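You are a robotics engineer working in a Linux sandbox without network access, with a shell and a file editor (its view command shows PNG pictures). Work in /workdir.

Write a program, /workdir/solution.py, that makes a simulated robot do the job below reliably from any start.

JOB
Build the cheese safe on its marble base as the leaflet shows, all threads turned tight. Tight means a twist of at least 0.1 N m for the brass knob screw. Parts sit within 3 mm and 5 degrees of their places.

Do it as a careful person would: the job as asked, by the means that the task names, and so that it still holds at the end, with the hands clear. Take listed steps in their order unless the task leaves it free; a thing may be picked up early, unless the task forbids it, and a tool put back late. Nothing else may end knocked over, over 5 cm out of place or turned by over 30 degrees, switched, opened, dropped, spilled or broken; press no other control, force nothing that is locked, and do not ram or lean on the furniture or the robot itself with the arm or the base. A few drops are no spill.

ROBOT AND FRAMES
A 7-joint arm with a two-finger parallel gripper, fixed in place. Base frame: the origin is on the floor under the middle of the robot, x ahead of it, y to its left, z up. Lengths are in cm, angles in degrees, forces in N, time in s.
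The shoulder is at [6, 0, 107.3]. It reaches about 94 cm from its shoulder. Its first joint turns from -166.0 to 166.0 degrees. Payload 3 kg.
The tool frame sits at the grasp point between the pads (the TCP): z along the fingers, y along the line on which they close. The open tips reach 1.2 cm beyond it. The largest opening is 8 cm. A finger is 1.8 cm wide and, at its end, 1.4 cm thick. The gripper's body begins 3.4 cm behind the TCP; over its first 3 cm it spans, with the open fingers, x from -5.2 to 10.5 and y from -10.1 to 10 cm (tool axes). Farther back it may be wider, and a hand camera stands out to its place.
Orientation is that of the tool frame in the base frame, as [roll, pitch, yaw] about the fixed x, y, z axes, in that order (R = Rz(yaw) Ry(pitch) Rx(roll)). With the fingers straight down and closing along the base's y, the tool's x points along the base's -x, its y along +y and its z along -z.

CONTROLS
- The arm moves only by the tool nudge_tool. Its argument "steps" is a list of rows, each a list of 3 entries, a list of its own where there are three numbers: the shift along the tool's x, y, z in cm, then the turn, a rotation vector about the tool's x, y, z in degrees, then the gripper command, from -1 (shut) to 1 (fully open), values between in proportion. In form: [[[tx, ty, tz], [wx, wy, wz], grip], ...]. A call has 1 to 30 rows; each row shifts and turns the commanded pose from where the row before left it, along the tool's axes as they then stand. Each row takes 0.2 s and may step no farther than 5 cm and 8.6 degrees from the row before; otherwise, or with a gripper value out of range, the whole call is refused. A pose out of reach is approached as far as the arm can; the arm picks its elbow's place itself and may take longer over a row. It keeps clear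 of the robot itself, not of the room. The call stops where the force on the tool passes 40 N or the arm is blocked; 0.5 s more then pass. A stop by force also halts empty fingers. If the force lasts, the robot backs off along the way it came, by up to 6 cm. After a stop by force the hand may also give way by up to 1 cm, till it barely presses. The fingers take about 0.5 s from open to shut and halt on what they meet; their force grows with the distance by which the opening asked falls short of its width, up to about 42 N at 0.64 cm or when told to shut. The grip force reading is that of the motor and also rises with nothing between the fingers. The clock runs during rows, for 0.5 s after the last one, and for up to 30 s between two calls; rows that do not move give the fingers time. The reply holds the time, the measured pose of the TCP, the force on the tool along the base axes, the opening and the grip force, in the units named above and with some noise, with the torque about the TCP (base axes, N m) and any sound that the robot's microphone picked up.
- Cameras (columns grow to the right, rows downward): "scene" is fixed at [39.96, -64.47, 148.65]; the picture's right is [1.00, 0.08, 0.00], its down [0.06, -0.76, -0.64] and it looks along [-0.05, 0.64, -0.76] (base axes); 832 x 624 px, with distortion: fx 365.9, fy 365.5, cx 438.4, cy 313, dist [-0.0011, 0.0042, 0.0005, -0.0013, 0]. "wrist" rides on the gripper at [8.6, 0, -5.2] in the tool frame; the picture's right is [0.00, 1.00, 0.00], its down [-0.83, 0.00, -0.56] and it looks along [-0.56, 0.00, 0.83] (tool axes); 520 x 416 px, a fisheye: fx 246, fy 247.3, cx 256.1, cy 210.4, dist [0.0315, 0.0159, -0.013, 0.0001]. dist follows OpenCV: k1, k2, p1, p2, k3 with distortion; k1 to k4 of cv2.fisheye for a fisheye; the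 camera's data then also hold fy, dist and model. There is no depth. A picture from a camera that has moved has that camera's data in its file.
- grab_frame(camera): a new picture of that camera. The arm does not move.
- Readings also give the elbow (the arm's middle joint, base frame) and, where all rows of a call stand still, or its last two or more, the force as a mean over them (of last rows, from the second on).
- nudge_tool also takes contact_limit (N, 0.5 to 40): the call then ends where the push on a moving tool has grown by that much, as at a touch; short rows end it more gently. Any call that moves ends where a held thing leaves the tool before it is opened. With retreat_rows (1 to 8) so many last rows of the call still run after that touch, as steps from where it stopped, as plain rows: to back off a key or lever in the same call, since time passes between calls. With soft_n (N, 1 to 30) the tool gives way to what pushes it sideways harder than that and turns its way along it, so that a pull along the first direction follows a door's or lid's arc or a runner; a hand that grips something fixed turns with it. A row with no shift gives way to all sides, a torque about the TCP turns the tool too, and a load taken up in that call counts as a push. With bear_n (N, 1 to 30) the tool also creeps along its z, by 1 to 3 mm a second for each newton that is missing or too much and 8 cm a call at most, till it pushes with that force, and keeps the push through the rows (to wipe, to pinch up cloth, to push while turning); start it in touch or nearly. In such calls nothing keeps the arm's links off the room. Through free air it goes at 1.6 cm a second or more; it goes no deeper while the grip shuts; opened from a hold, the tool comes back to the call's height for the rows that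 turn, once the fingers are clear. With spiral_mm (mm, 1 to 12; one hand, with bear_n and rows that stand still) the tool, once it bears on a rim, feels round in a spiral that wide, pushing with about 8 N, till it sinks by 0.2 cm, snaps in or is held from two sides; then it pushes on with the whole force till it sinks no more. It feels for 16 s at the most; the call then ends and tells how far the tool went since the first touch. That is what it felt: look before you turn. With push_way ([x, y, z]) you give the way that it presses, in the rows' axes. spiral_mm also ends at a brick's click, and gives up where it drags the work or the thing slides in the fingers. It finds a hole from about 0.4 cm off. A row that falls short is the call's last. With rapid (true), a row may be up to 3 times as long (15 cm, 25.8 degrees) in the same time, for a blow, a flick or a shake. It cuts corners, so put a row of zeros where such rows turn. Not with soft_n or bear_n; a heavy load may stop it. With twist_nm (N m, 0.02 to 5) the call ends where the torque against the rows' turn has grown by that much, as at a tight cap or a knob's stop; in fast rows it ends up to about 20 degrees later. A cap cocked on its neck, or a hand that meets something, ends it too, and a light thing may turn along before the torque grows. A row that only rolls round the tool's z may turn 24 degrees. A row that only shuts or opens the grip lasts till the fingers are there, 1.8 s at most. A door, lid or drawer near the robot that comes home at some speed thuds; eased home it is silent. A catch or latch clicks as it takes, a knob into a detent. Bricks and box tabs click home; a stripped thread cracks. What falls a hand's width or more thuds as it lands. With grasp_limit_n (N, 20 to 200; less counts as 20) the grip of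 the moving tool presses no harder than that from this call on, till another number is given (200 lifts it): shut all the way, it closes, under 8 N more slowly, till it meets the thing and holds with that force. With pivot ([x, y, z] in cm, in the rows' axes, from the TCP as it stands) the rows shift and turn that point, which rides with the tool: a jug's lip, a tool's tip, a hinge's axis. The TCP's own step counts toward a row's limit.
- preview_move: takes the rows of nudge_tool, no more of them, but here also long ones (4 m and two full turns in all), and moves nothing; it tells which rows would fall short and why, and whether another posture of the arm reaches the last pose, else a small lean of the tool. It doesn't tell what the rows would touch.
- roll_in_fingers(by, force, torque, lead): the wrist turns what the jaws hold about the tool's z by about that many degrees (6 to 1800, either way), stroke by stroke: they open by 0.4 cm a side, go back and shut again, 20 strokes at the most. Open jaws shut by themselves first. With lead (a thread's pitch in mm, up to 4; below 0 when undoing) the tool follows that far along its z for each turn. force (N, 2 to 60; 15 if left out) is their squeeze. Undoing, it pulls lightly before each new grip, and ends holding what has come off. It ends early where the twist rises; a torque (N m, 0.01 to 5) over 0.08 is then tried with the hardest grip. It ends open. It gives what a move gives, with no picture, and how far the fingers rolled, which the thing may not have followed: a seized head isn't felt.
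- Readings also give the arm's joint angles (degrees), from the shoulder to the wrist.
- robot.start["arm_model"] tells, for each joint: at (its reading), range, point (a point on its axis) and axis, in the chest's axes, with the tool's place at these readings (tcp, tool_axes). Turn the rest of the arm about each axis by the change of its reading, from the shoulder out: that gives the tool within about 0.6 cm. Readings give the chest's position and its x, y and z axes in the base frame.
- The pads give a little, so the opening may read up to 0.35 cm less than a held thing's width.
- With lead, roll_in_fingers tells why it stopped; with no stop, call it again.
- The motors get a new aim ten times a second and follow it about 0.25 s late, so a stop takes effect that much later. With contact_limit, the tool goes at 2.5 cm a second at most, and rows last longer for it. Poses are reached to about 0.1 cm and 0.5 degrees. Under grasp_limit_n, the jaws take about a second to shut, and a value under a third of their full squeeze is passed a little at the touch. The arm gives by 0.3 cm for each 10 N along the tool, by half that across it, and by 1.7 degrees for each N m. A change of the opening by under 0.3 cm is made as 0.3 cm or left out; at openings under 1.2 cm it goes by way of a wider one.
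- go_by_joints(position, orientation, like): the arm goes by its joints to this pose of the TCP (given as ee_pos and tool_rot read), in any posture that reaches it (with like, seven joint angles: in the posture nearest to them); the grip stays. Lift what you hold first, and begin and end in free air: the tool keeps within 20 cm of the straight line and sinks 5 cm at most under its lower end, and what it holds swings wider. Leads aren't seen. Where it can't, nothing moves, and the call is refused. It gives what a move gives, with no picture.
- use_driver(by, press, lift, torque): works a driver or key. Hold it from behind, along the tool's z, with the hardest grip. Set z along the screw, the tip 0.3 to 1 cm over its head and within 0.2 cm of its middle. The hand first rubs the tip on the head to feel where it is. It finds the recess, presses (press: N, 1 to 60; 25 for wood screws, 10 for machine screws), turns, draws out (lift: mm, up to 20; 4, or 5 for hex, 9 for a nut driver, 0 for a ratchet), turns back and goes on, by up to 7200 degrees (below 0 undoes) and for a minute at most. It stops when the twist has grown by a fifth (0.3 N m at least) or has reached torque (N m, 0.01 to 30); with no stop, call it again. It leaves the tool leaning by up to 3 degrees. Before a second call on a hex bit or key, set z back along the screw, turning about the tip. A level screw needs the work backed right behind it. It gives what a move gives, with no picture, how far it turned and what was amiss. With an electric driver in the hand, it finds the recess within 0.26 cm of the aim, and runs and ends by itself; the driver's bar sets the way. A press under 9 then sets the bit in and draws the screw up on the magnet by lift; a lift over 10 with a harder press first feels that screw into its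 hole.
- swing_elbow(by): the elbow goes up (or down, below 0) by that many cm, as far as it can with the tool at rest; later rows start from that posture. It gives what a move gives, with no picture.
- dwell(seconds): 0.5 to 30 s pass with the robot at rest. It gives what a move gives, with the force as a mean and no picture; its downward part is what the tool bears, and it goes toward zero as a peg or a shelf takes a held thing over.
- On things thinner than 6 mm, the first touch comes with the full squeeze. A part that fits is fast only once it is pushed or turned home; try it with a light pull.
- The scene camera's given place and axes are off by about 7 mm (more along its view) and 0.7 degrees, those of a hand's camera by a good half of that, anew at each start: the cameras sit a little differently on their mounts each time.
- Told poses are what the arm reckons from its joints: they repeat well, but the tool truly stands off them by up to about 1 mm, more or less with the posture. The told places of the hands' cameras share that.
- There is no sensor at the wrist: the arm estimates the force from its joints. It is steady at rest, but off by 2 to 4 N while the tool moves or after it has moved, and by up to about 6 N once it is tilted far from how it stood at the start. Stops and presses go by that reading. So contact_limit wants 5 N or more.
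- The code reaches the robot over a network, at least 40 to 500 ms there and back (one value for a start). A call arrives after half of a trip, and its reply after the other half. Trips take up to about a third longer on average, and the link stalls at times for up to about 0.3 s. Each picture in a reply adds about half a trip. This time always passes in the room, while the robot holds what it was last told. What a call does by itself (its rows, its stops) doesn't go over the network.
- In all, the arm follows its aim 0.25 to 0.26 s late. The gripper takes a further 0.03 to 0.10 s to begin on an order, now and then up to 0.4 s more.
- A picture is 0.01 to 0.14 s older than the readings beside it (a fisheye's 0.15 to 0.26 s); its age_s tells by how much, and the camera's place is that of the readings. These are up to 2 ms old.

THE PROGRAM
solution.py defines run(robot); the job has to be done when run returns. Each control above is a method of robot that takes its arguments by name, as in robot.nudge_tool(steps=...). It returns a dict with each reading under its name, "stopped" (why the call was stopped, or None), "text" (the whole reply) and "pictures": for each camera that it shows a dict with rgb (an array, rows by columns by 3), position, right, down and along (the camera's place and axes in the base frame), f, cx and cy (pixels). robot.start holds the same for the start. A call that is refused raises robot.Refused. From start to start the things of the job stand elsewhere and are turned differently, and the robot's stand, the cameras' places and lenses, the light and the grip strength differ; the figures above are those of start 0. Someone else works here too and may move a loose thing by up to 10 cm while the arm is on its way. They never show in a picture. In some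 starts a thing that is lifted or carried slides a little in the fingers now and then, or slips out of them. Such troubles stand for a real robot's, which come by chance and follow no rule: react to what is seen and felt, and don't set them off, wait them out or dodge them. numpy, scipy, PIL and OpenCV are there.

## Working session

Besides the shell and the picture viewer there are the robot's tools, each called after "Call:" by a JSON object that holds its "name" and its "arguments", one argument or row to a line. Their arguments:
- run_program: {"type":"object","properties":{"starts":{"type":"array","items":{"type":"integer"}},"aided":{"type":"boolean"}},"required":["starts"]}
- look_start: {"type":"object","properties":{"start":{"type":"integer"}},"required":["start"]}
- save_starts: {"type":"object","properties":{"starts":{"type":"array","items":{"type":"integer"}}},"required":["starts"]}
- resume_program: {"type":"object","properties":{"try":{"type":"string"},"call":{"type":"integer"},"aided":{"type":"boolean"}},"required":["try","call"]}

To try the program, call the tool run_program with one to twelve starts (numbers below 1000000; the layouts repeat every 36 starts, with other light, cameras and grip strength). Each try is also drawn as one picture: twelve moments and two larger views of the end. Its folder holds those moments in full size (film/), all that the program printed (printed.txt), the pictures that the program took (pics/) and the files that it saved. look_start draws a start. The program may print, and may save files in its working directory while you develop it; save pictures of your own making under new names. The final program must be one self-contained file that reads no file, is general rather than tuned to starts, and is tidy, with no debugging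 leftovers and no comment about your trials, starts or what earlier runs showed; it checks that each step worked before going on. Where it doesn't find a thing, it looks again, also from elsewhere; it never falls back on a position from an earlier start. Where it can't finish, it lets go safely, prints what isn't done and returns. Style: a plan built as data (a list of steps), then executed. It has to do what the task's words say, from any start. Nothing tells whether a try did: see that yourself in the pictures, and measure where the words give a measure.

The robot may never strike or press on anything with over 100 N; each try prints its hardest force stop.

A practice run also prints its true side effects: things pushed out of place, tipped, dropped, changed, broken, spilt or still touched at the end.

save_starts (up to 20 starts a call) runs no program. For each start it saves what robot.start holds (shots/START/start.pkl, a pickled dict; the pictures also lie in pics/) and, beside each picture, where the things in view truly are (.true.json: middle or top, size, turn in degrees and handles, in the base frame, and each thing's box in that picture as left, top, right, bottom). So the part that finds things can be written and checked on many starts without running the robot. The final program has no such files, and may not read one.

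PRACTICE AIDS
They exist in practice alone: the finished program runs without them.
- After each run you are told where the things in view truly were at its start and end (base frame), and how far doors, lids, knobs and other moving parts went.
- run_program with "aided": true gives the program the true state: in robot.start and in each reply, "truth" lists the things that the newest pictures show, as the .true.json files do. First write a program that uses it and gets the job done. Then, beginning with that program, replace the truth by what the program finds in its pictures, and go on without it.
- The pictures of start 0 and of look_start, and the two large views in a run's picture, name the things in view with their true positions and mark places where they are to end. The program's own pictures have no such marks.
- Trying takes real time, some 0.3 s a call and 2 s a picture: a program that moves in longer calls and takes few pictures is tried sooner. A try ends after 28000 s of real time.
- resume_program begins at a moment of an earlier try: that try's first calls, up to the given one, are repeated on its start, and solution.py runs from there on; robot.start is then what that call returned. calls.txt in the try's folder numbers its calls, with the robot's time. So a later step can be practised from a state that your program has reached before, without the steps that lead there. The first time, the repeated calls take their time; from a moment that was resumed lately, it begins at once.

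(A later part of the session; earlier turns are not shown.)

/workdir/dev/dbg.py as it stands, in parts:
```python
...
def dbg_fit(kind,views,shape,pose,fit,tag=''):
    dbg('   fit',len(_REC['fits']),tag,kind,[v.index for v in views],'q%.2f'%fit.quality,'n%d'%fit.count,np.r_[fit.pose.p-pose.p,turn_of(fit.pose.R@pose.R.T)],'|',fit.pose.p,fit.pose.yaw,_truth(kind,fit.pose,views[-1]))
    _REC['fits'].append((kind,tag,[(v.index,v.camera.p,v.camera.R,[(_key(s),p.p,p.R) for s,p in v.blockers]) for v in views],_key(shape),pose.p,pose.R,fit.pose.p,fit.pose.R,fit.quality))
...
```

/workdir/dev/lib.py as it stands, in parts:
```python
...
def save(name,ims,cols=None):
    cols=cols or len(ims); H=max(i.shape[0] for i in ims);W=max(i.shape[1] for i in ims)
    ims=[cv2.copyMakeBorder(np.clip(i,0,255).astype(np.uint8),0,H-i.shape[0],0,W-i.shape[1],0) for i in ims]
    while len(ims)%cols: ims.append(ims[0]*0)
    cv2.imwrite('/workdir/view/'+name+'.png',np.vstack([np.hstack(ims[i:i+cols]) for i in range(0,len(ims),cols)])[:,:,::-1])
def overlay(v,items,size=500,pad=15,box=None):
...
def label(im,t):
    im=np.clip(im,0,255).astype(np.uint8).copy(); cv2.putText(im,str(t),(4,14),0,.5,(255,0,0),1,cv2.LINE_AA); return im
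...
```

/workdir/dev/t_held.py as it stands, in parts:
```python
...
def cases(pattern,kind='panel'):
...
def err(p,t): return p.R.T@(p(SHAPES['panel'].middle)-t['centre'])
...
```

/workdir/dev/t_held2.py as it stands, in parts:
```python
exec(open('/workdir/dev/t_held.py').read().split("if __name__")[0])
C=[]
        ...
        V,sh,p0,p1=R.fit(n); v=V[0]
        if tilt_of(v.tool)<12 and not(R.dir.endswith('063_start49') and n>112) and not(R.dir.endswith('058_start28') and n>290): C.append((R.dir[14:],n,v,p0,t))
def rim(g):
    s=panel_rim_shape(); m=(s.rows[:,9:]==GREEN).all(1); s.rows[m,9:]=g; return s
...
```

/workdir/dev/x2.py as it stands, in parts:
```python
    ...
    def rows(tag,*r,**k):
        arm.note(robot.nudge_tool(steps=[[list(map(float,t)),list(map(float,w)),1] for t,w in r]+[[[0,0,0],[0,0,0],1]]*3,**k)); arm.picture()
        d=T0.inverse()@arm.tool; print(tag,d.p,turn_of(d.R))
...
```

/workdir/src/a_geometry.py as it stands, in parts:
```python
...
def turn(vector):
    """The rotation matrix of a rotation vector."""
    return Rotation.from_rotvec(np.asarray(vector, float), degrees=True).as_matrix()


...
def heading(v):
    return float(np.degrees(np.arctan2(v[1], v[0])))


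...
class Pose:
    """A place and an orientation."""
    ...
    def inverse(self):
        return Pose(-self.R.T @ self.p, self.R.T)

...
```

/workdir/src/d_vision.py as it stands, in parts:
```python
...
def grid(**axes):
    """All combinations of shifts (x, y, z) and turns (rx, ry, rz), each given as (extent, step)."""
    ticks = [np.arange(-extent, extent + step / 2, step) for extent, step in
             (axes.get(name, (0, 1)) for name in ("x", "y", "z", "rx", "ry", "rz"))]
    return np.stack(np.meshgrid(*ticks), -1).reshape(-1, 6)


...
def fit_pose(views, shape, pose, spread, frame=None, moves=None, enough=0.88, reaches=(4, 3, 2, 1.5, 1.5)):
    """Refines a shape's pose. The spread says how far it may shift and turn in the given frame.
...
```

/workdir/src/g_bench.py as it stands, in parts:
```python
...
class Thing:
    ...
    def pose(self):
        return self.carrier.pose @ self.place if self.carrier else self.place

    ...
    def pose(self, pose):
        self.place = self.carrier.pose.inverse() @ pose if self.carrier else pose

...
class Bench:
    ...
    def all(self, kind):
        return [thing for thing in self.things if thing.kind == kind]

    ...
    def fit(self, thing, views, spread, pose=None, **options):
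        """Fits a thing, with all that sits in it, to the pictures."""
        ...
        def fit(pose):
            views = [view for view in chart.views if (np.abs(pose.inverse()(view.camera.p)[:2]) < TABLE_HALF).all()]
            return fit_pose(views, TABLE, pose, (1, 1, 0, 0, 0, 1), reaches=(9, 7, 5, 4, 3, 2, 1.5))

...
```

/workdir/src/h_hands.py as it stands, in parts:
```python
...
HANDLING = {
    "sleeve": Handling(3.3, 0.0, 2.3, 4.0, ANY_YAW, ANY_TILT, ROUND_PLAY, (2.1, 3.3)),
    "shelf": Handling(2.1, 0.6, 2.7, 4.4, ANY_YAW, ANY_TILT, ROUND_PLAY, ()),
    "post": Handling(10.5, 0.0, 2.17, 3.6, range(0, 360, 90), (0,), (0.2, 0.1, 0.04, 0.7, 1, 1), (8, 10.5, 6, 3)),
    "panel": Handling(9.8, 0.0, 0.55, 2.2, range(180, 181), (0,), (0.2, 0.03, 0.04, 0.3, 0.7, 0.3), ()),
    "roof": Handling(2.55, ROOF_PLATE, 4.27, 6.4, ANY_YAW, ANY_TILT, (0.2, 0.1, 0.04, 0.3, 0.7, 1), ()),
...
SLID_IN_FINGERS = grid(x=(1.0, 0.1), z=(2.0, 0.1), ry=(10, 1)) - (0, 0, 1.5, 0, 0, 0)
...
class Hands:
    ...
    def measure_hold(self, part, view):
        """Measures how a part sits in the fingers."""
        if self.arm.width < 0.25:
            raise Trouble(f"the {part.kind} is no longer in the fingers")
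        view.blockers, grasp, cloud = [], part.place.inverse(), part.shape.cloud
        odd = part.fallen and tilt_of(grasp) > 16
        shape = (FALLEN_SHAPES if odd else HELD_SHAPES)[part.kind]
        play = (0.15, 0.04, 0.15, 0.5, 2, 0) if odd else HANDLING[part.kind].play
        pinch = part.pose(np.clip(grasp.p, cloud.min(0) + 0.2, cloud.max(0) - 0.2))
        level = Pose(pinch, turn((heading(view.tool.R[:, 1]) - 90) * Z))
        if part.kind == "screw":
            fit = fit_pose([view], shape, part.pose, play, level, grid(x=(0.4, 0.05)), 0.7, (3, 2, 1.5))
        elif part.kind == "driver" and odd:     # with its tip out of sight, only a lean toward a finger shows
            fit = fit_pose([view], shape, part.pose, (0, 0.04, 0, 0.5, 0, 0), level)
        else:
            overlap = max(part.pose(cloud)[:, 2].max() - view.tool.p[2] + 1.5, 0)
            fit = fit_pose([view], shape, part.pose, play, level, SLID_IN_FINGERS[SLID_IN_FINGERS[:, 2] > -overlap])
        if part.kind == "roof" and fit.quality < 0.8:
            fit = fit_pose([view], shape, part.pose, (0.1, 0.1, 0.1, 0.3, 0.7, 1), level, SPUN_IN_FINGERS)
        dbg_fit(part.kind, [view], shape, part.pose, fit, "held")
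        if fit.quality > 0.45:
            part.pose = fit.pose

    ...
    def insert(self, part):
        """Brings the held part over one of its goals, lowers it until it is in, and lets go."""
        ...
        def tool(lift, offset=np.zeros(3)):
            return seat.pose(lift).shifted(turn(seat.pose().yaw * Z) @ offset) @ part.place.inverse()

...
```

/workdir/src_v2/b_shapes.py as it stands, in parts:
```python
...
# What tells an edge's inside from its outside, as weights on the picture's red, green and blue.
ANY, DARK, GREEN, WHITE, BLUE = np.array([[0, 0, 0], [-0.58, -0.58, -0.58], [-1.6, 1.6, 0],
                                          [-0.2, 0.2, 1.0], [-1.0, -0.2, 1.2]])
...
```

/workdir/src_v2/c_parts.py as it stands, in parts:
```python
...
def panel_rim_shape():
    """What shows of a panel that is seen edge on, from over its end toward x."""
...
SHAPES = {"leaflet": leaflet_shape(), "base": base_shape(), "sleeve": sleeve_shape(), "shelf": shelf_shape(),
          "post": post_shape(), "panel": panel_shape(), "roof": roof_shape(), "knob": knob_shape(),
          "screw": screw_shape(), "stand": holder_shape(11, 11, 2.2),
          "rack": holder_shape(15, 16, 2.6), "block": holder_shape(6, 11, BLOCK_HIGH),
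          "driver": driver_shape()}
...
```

```bash
cd /workdir && cat > /tmp/h3.py <<'EOF'
exec(open('/workdir/dev/t_held2.py').read().split("if __name__")[0]+'\n'+open('/workdir/dev/t_held2.py').read().split("if __name__")[1].split('\n',1)[1].split("if __name__")[0]) if 0 else None
src=open('/workdir/dev/t_held2.py').read(); exec(src[:src.rindex("if __name__")])
sh=rim((-1.3,2,-.7))
WIDE=grid(x=(0.8,0.2),z=(1.4,0.2),ry=(60,1.5))
out=[]
for run,n,v,p0,t in C:
    grasp=p0.inverse()@v.tool; cloud=SHAPES['panel'].cloud
    level=Pose(p0(np.clip(grasp.p,cloud.min(0)+.2,cloud.max(0)-.2)),turn((heading(v.tool.R[:,1])-90)*Z))
    o=max(p0(cloud)[:,2].max()-v.tool.p[2]+1.5,0)
    still=fit_pose([v],sh,p0,(0.05,0.03,0.04,0.3,0.2,0.3),level,reaches=(2.5,2,1.5))
    mv=fit_pose([v],sh,p0,play,level,SLID_IN_FINGERS[SLID_IN_FINGERS[:,2]>-o])
    tt=min(t['tilt'],180-t['tilt']); E=lambda p:np.r_[err(p,t)[[0,2]],p.lean-tt]
    out.append((run,n,E(p0),still.quality,E(still.pose),mv.quality,E(mv.pose)))
bad=lambda e:abs(e[0])>.2 or abs(e[1])>.25 or abs(e[2])>1.5
good=[o for o in out if not bad(o[2])]
for k,nm in ((2,'prior'),(4,'still'),(6,'moved')):
    A=np.abs([o[k] for o in good]); print(nm,np.median(A,0),np.percentile(A,90,0),A.max(0))
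print('gain when unmoved',np.sort([o[5]-o[3] for o in good])[-12:])
for o in out:
    if bad(o[2]) or bad(o[4]) or bad(o[6]):
        if not(o[0]=='063_start49' and o[1]>104): print(o[0][1:3]+o[0][-3:],o[1],o[2].round(2),'still %.2f'%o[3],o[4].round(2),'moved %.2f'%o[5],o[6].round(2))
EOF
sed -i 1d /tmp/h3.py; python3 /tmp/h3.py
```

```text
prior [0.045 0.038 0.204] [0.109 0.079 0.613] [0.179 0.248 1.271]
still [0.045 0.037 0.227] [0.1   0.081 0.556] [0.161 0.233 1.265]
moved [0.049 0.039 0.245] [0.102 0.086 0.592] [0.307 0.349 5.207]
gain when unmoved [0.208 0.208 0.221 0.233 0.24  0.247 0.273 0.286 0.301 0.312 0.32  0.479]
57t23 176 [ 0.07 -0.03  0.14] still 0.65 [ 0.05 -0.04  0.18] moved 0.79 [-0.31  0.28  5.15]
57t23 177 [-0.28  0.28 -4.97] still 0.79 [-0.27  0.27 -4.89] moved 0.91 [ 0.02 -0.12  0.18]
57t26 202 [ 0.13 -0.53 -4.9 ] still 0.43 [ 0.13 -0.53 -4.92] moved 0.96 [-0.13 -0.06 -0.03]
57t27 110 [-0.12  0.6   0.25] still 0.47 [-0.04  0.6   0.17] moved 0.99 [-0.05  0.07  0.25]
57t31 249 [-0.12  0.06 -1.6 ] still 0.44 [-0.12  0.06 -1.57] moved 0.93 [-0.    0.06 -0.08]
57t31 255 [-0.19  0.01 -1.52] still 0.42 [-0.19  0.01 -1.48] moved 0.92 [-0.07 -0.   -0.2 ]
57t31 261 [-0.25  0.12 -1.4 ] still 0.56 [-0.26  0.13 -1.34] moved 0.93 [-0.1   0.13  0.4 ]
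57t31 263 [-0.07 -0.01 -1.63] still 0.41 [-0.07 -0.   -1.62] moved 0.95 [0.02 0.01 0.56]
58t28 266 [ -1.29   0.08 -12.87] still 0.18 [ -1.29   0.08 -12.86] moved 0.61 [ 0.23 -0.09 -2.97]
58t28 267 [ 0.46 -0.08 -2.93] still 0.67 [ 0.46 -0.08 -2.92] moved 0.79 [ 0.74  0.03 -2.87]
58t28 283 [ -1.6   -2.04 -18.78] still 0.00 [ -1.6   -2.04 -18.78] moved 0.35 [ -2.33  -2.82 -18.79]
58t28 289 [ -1.61  -2.05 -18.66] still 0.00 [ -1.61  -2.05 -18.66] moved 0.31 [ -1.12  -3.52 -11.27]
58t32 167 [ 0.16 -0.57  0.32] still 0.18 [ 0.16 -0.57  0.32] moved 0.86 [-0.11 -0.27  0.99]
58t32 183 [-0.31  0.33 -4.79] still 0.82 [-0.33  0.31 -4.84] moved 0.99 [-0.11 -0.04 -0.19]
58t33 374 [-0.1  -0.12  0.3 ] still 0.71 [-0.11 -0.13  0.33] moved 0.81 [-0.23 -0.03  1.9 ]
58t35 174 [-0.02 -0.23 -5.84] still 0.66 [-0.04 -0.21 -5.88] moved 1.00 [-0.24 -0.28 -0.82]
58t35 175 [-0.2  -0.29 -0.85] still 1.00 [-0.19 -0.29 -0.84] moved 1.00 [-0.19 -0.28 -0.81]
61t36 376 [-0.04  0.52 -0.62] still 0.52 [ 0.    0.51 -0.61] moved 0.99 [-0.04 -0.01 -0.63]
61t39 371 [ 0.04 -0.1   0.24] still 0.57 [ 0.05 -0.11  0.25] moved 0.86 [-0.06 -0.28  0.2 ]
61t39 395 [-0.12  0.6   0.05] still 0.52 [-0.12  0.6   0.07] moved 0.86 [-0.13 -0.01  0.11]
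61t47 380 [0.08 0.57 0.05] still 0.53 [0.1  0.56 0.15] moved 0.99 [0.04 0.07 0.05]
61t55 101 [-0.17  0.38 -4.97] still 0.61 [-0.17  0.38 -4.97] moved 0.97 [-0.1  -0.1   0.58]
61t65 110 [-0.37  0.38 -4.8 ] still 0.71 [-0.38  0.37 -4.77] moved 0.71 [-0.38  0.37 -4.77]
63t44 324 [0.06 0.07 0.11] still 0.77 [0.02 0.06 0.18] moved 0.82 [-0.27  0.35  5.21]
63t46 290 [0.15 0.7  0.23] still 0.49 [0.13 0.69 0.35] moved 0.75 [-0.    0.1   0.59]
63t46 423 [ 0.15 -0.5  -5.79] still 0.38 [ 0.16 -0.5  -5.78] moved 0.93 [-0.21 -0.13 -0.62]
63t46 424 [ 0.07  0.32 -0.78] still 0.92 [ 0.08  0.31 -0.78] moved 0.90 [ 0.08  0.31 -0.78]
63t46 438 [-0.    0.4   0.34] still 0.29 [0.02 0.4  0.33] moved 0.93 [ 0.03 -0.09  0.34]
63t49 100 [  1.79  -0.27 -23.79] still 0.14 [  1.79  -0.27 -23.8 ] moved 0.32 [  1.24   0.27 -21.87]
63t49 102 [  1.79  -2.13 -37.95] still 0.26 [  1.78  -2.13 -37.96] moved 0.50 [  1.74  -2.59 -36.71]
63t49 104 [  2.48  -2.69 -47.72] still 0.23 [  2.45  -2.68 -47.69] moved 0.42 [  2.53  -2.73 -46.89]
```

```bash
cd /workdir && cat > /tmp/h4.py <<'EOF'
exec(open('/workdir/dev/t_held.py').read().split("if __name__")[0])
import time
def rim(g):
    s=panel_rim_shape(); m=(s.rows[:,9:]==GREEN).all(1); s.rows[m,9:]=g; return s
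sh=rim((-1.3,2,-.7)); play=HANDLING['panel'].play
WIDE=grid(x=(0.8,0.2),z=(1.2,0.2),ry=(45,1.5)); ims=[]
for pat,ns in (('063_start49',(100,102,104,108)),('058_start28',(266,283)),('061_start65',(109,)),('063_start46',(290,))):
  for R,n,t in cases(pat):
    if n not in ns: continue
    V,_,p0,p1=R.fit(n); v=V[0]; grasp=p0.inverse()@v.tool; cloud=SHAPES['panel'].cloud
    level=Pose(p0(np.clip(grasp.p,cloud.min(0)+.2,cloud.max(0)-.2)),turn((heading(v.tool.R[:,1])-90)*Z))
    t0=time.time(); f=fit_pose([v],sh,p0,play,level,WIDE); print(pat,n,'q%.2f n%d'%(f.quality,f.count),err(f.pose,t).round(2),round(f.pose.lean),t['tilt'],'%.1fs'%(time.time()-t0), level.inverse()(t['centre']).round(1))
    ims.append(label(overlay(v,[(sh,f.pose)],330,box=(50,0,416)),n))
save('t',ims,4)
EOF
python3 /tmp/h4.py
```

```text
063_start49 100 q0.48 n60 [-0.12  0.06  0.61] 12 24 0.2s [ 1.8  0.  -4.4]
063_start49 102 q0.49 n41 [ 0.88  0.11 -0.35] 26 38 0.2s [ 2.7  0.1 -2.6]
063_start49 104 q0.42 n66 [ 2.53  0.14 -2.73] 1 48 0.2s [ 3.3  0.1 -2.1]
063_start49 108 q0.53 n64 [ 2.58  0.06 -3.49] 1 54 0.2s [ 3.6  0.  -1.3]
058_start28 266 q0.67 n33 [ 0.13 -0.14  0.03] 12 167 0.1s [-6.5 -0.1 -4.3]
058_start28 283 q0.67 n46 [-0.84  0.03 -0.06] 20 160 0.1s [-6.7  0.  -2.6]
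061_start65 109 q0.62 n77 [-0.05 -0.01  0.09] 0 1 0.1s [-0.  -0.  -4.9]
063_start46 290 q0.96 n71 [-0.01  0.01 -0.07] 0 0 0.1s [ 0.1 -0.  -5.4]
```

View /workdir/view/t.png

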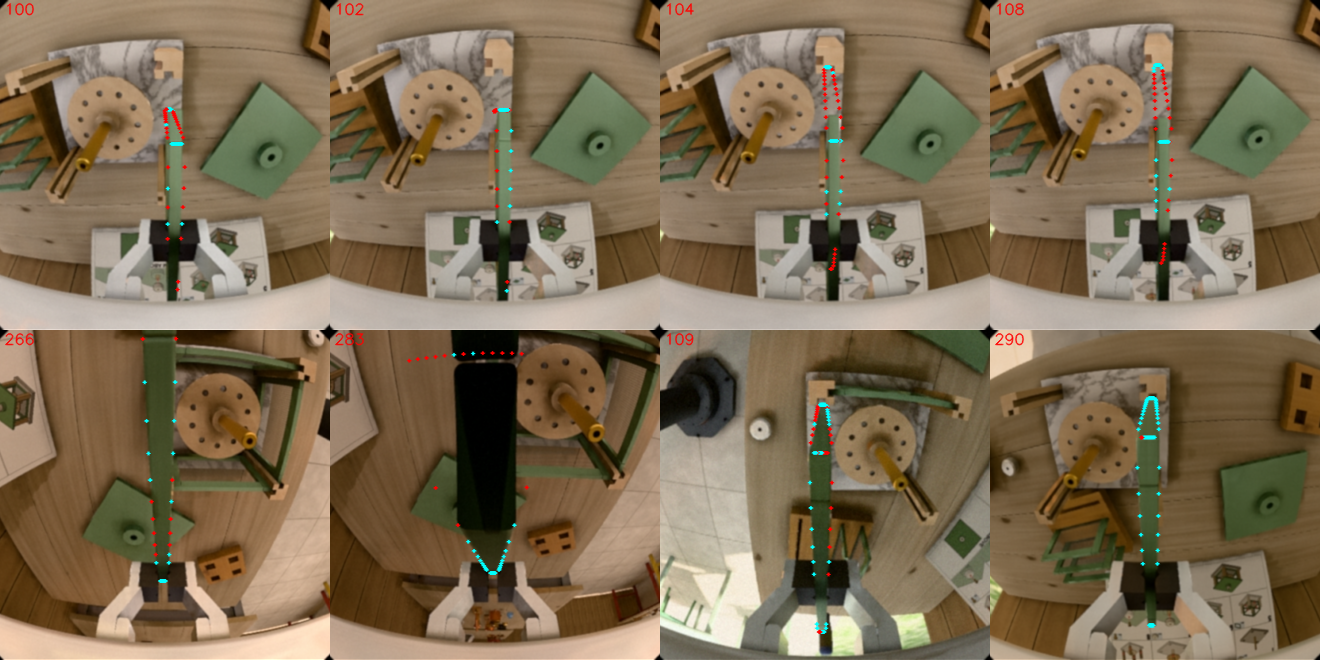

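```bash
cd /workdir && cat > /tmp/t3.py <<'EOF'
import sys; sys.path.insert(0,'dev'); from sub import *
sub('b','''ANY, DARK, GREEN, WHITE, BLUE = np.array([[0, 0, 0], [-0.58, -0.58, -0.58], [-1.6, 1.6, 0],''','''ANY, DARK, GREEN, WHITE, BLUE = np.array([[0, 0, 0], [-0.58, -0.58, -0.58], [-1.3, 2.0, -0.7],''')
sub('h','''        dbg_fit(part.kind, [view], shape, part.pose, fit, "held")
''','''        if part.kind == "panel" and not odd:    # the joints of its frame can pass for its corners
            still = fit_pose([view], shape, part.pose, (0.05, 0.03, 0.04, 0.3, 0.2, 0.3), level, reaches=(2.5, 2, 1.5))
            fit = still if still.quality + 0.17 > fit.quality else fit
        dbg_fit(part.kind, [view], shape, part.pose, fit, "held")
''')
EOF
python3 /tmp/t3.py; sed -n '70,200p' dev/lib.py | cut -c1-260; cat dev/t_guess.py | cut -c1-240; grep -c "^guess" runs/063_start49/trace.txt; sed -n '/TRACE/,$p' runs/063_start49/trace.txt | grep "^guess\|^TRUTH\|^TRACE" | head -12 | cut -c1-150; grep -B12 -m1 "^TRACE" runs/063_start49/trace.txt | grep -v "^  \. " | cut -c1-170
```

```text
    for t,(l,f,c,h) in zip(b.things,st.get('extra',[])):
        t.lost,t.fallen=l,f; t.home=h and Seat(b.things[h[0]],Pose(*h[1]),h[2],h[3])
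        if c: t.colours=np.zeros(np.prod(BINS),np.float32); t.colours[c[0]]=c[1]
    return R,b,Hands(b)
def explain(h,tool,opening,others):
    gaps={}
    for t in h.bench.standing():
        c=clearance(tool,opening,t.pose(t.shape.cloud))
        if c<2: gaps[t.kind]=round(min(c,gaps.get(t.kind,9)),2)
    return 'reach %.2f room %.2f roll %.0f tip %.2f'%(spare_reach(tool),h.bench.table_gap(tool(BODY_CLOUD)),spare_roll(tool),h.tip_gap([tool],opening,others)),{k:float(v) for k,v in gaps.items()}
def guess_world(run,i):
    """The world model, part and views of a recorded call of guesses()"""
    R=Run(run); st=R.rec['guesses'][i]; arm=FakeArm(); arm.mount=Pose(*st['mount']); b=Bench(arm); b.table_z,b.table_tint=st['table'][:2]; b.table=Pose(*st['table'][2])
    b.things=[Thing(k,Pose(*p)) for k,p,_ in st['things']]
    for t,(_,_,c) in zip(b.things,st['things']): t.carrier=None if c is None else arm if c<0 else b.things[c]
    for t,(l,f,c,h) in zip(b.things,st['extra']):
        t.lost,t.fallen=l,f; t.home=h and Seat(b.things[h[0]],Pose(*h[1]),h[2],h[3])
        if c: t.colours=np.zeros(np.prod(BINS),np.float32); t.colours[c[0]]=c[1]
    V=[R.view(j,arm.mount) for j in st['views']]; part=b.things[st['part']]
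    for v,e in zip(V,st.get('earlier',[])):
        if e is not None:
            v.earlier=R.view(e,arm.mount); b.memory[part]=[]; v.earlier.image[render(v.earlier,[(part.shape,part.home.pose())],.4)[1]==0]=np.nan
    return R,b,part,V,st
def crop_at(v,p,half,size=260):
    p=np.array(p,float); uv=v.project(p); w=2*half*246/norm(v.camera.p-p)
    return overlay(v,[],size,box=(uv[0]-w/2,uv[1]-w/2,w))
"""t_guess.py RUN i[,i..] : replays recorded guesses()"""
exec(open('/workdir/dev/drops.py').read())
import time
def dbg(*a): print('     ',*[round(float(x),2) if isinstance(x,(float,np.floating)) else tuple(round(float(y),2) for y in x) if isinstance(x,tuple) else x for x in a])
ims=[]
for i in map(int,sys.argv[2].split(',')):
    R,b,part,V,st=guess_world(sys.argv[1],i); t0=time.time(); sh=FALLEN_SHAPES[part.kind]
    print(i,[(t['centre'],t['tilt']) for t in V[0].truth if NAMES.get(t['name'])==part.kind])
    G=b.guesses(part,V,*st['box'],st['hunch'] and Pose(*st['hunch'])); print('  t%.0f'%(time.time()-t0))
    f=max(G,key=lambda e:e[0]+e[1].quality)[1]
    ims+=[label(overlay(v,[(sh,f.pose)],300),i) for v in V[:5]]
save('t',ims,5)
96
TRACE panel [63.23 32.93 74.31]
TRUTH panel [([63.6, 32.1, 82.1], 156.0, 101)]
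guess panel (0.3, 0.33) 561 [63.66 32.05 82.  ] 101.06 (0.11, 0.13, 0.33) (91.0, 78.0, 101.0)
guess panel (0.22, 0.34) 561 [63.66 32.05 82.  ] 101.13 (0.1, 0.34, 0.09) (90.0, 101.0, 53.0)
guess panel (0.2, 0.13) 608 [60.57 32.94 81.83] 101.02 (0.06, 0.13, 0.09) (90.0, 101.0, 72.0)
guess panel (0.18, 0.17) 464 [64.84 33.78 82.83] 79.13 (0.1, 0.08, 0.17) (90.0, 65.0, 79.0)
guess panel (0.29, 0.29) 552 [63.66 32.05 82.01] 78.92 (0.11, 0.28, 0.29, 0.29) (90.0, 79.0, 79.0, 101.0)
guess panel (0.25, 0.29) 553 [63.74 31.97 82.03] 101.01 (0.12, 0.29, 0.05) (90.0, 101.0, 65.0)
TRUTH panel [([63.6, 32.1, 82.1], 156.0, 101)]
guess panel (0.29, 0.3) 552 [63.66 32.05 82.02] 101.1 (0.07, 0.28, 0.3, 0.29) (90.0, 79.0, 101.0, 101.0)
guess panel (0.26, 0.33) 555 [63.74 31.97 82.03] 100.93 (0.12, 0.33, 0.17) (90.0, 101.0, 23.0)
TRUTH panel [([63.6, 32.1, 82.1], 156.0, 101)]
   view 94 call 379
   view 95 call 381
   view 96 call 383
   view 97 call 385
   view 98 call 387
TRACE panel [63.23 32.93 74.31]
```

```bash
cd /workdir && wc -l src/*.py
```

```text
   107 src/a_geometry.py
   149 src/b_shapes.py
   145 src/c_parts.py
   233 src/d_vision.py
   188 src/e_search.py
   225 src/e_tracing.py
   265 src/f_arm.py
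   452 src/g_bench.py
   822 src/h_hands.py
   275 src/i_job.py
  2861 total
```

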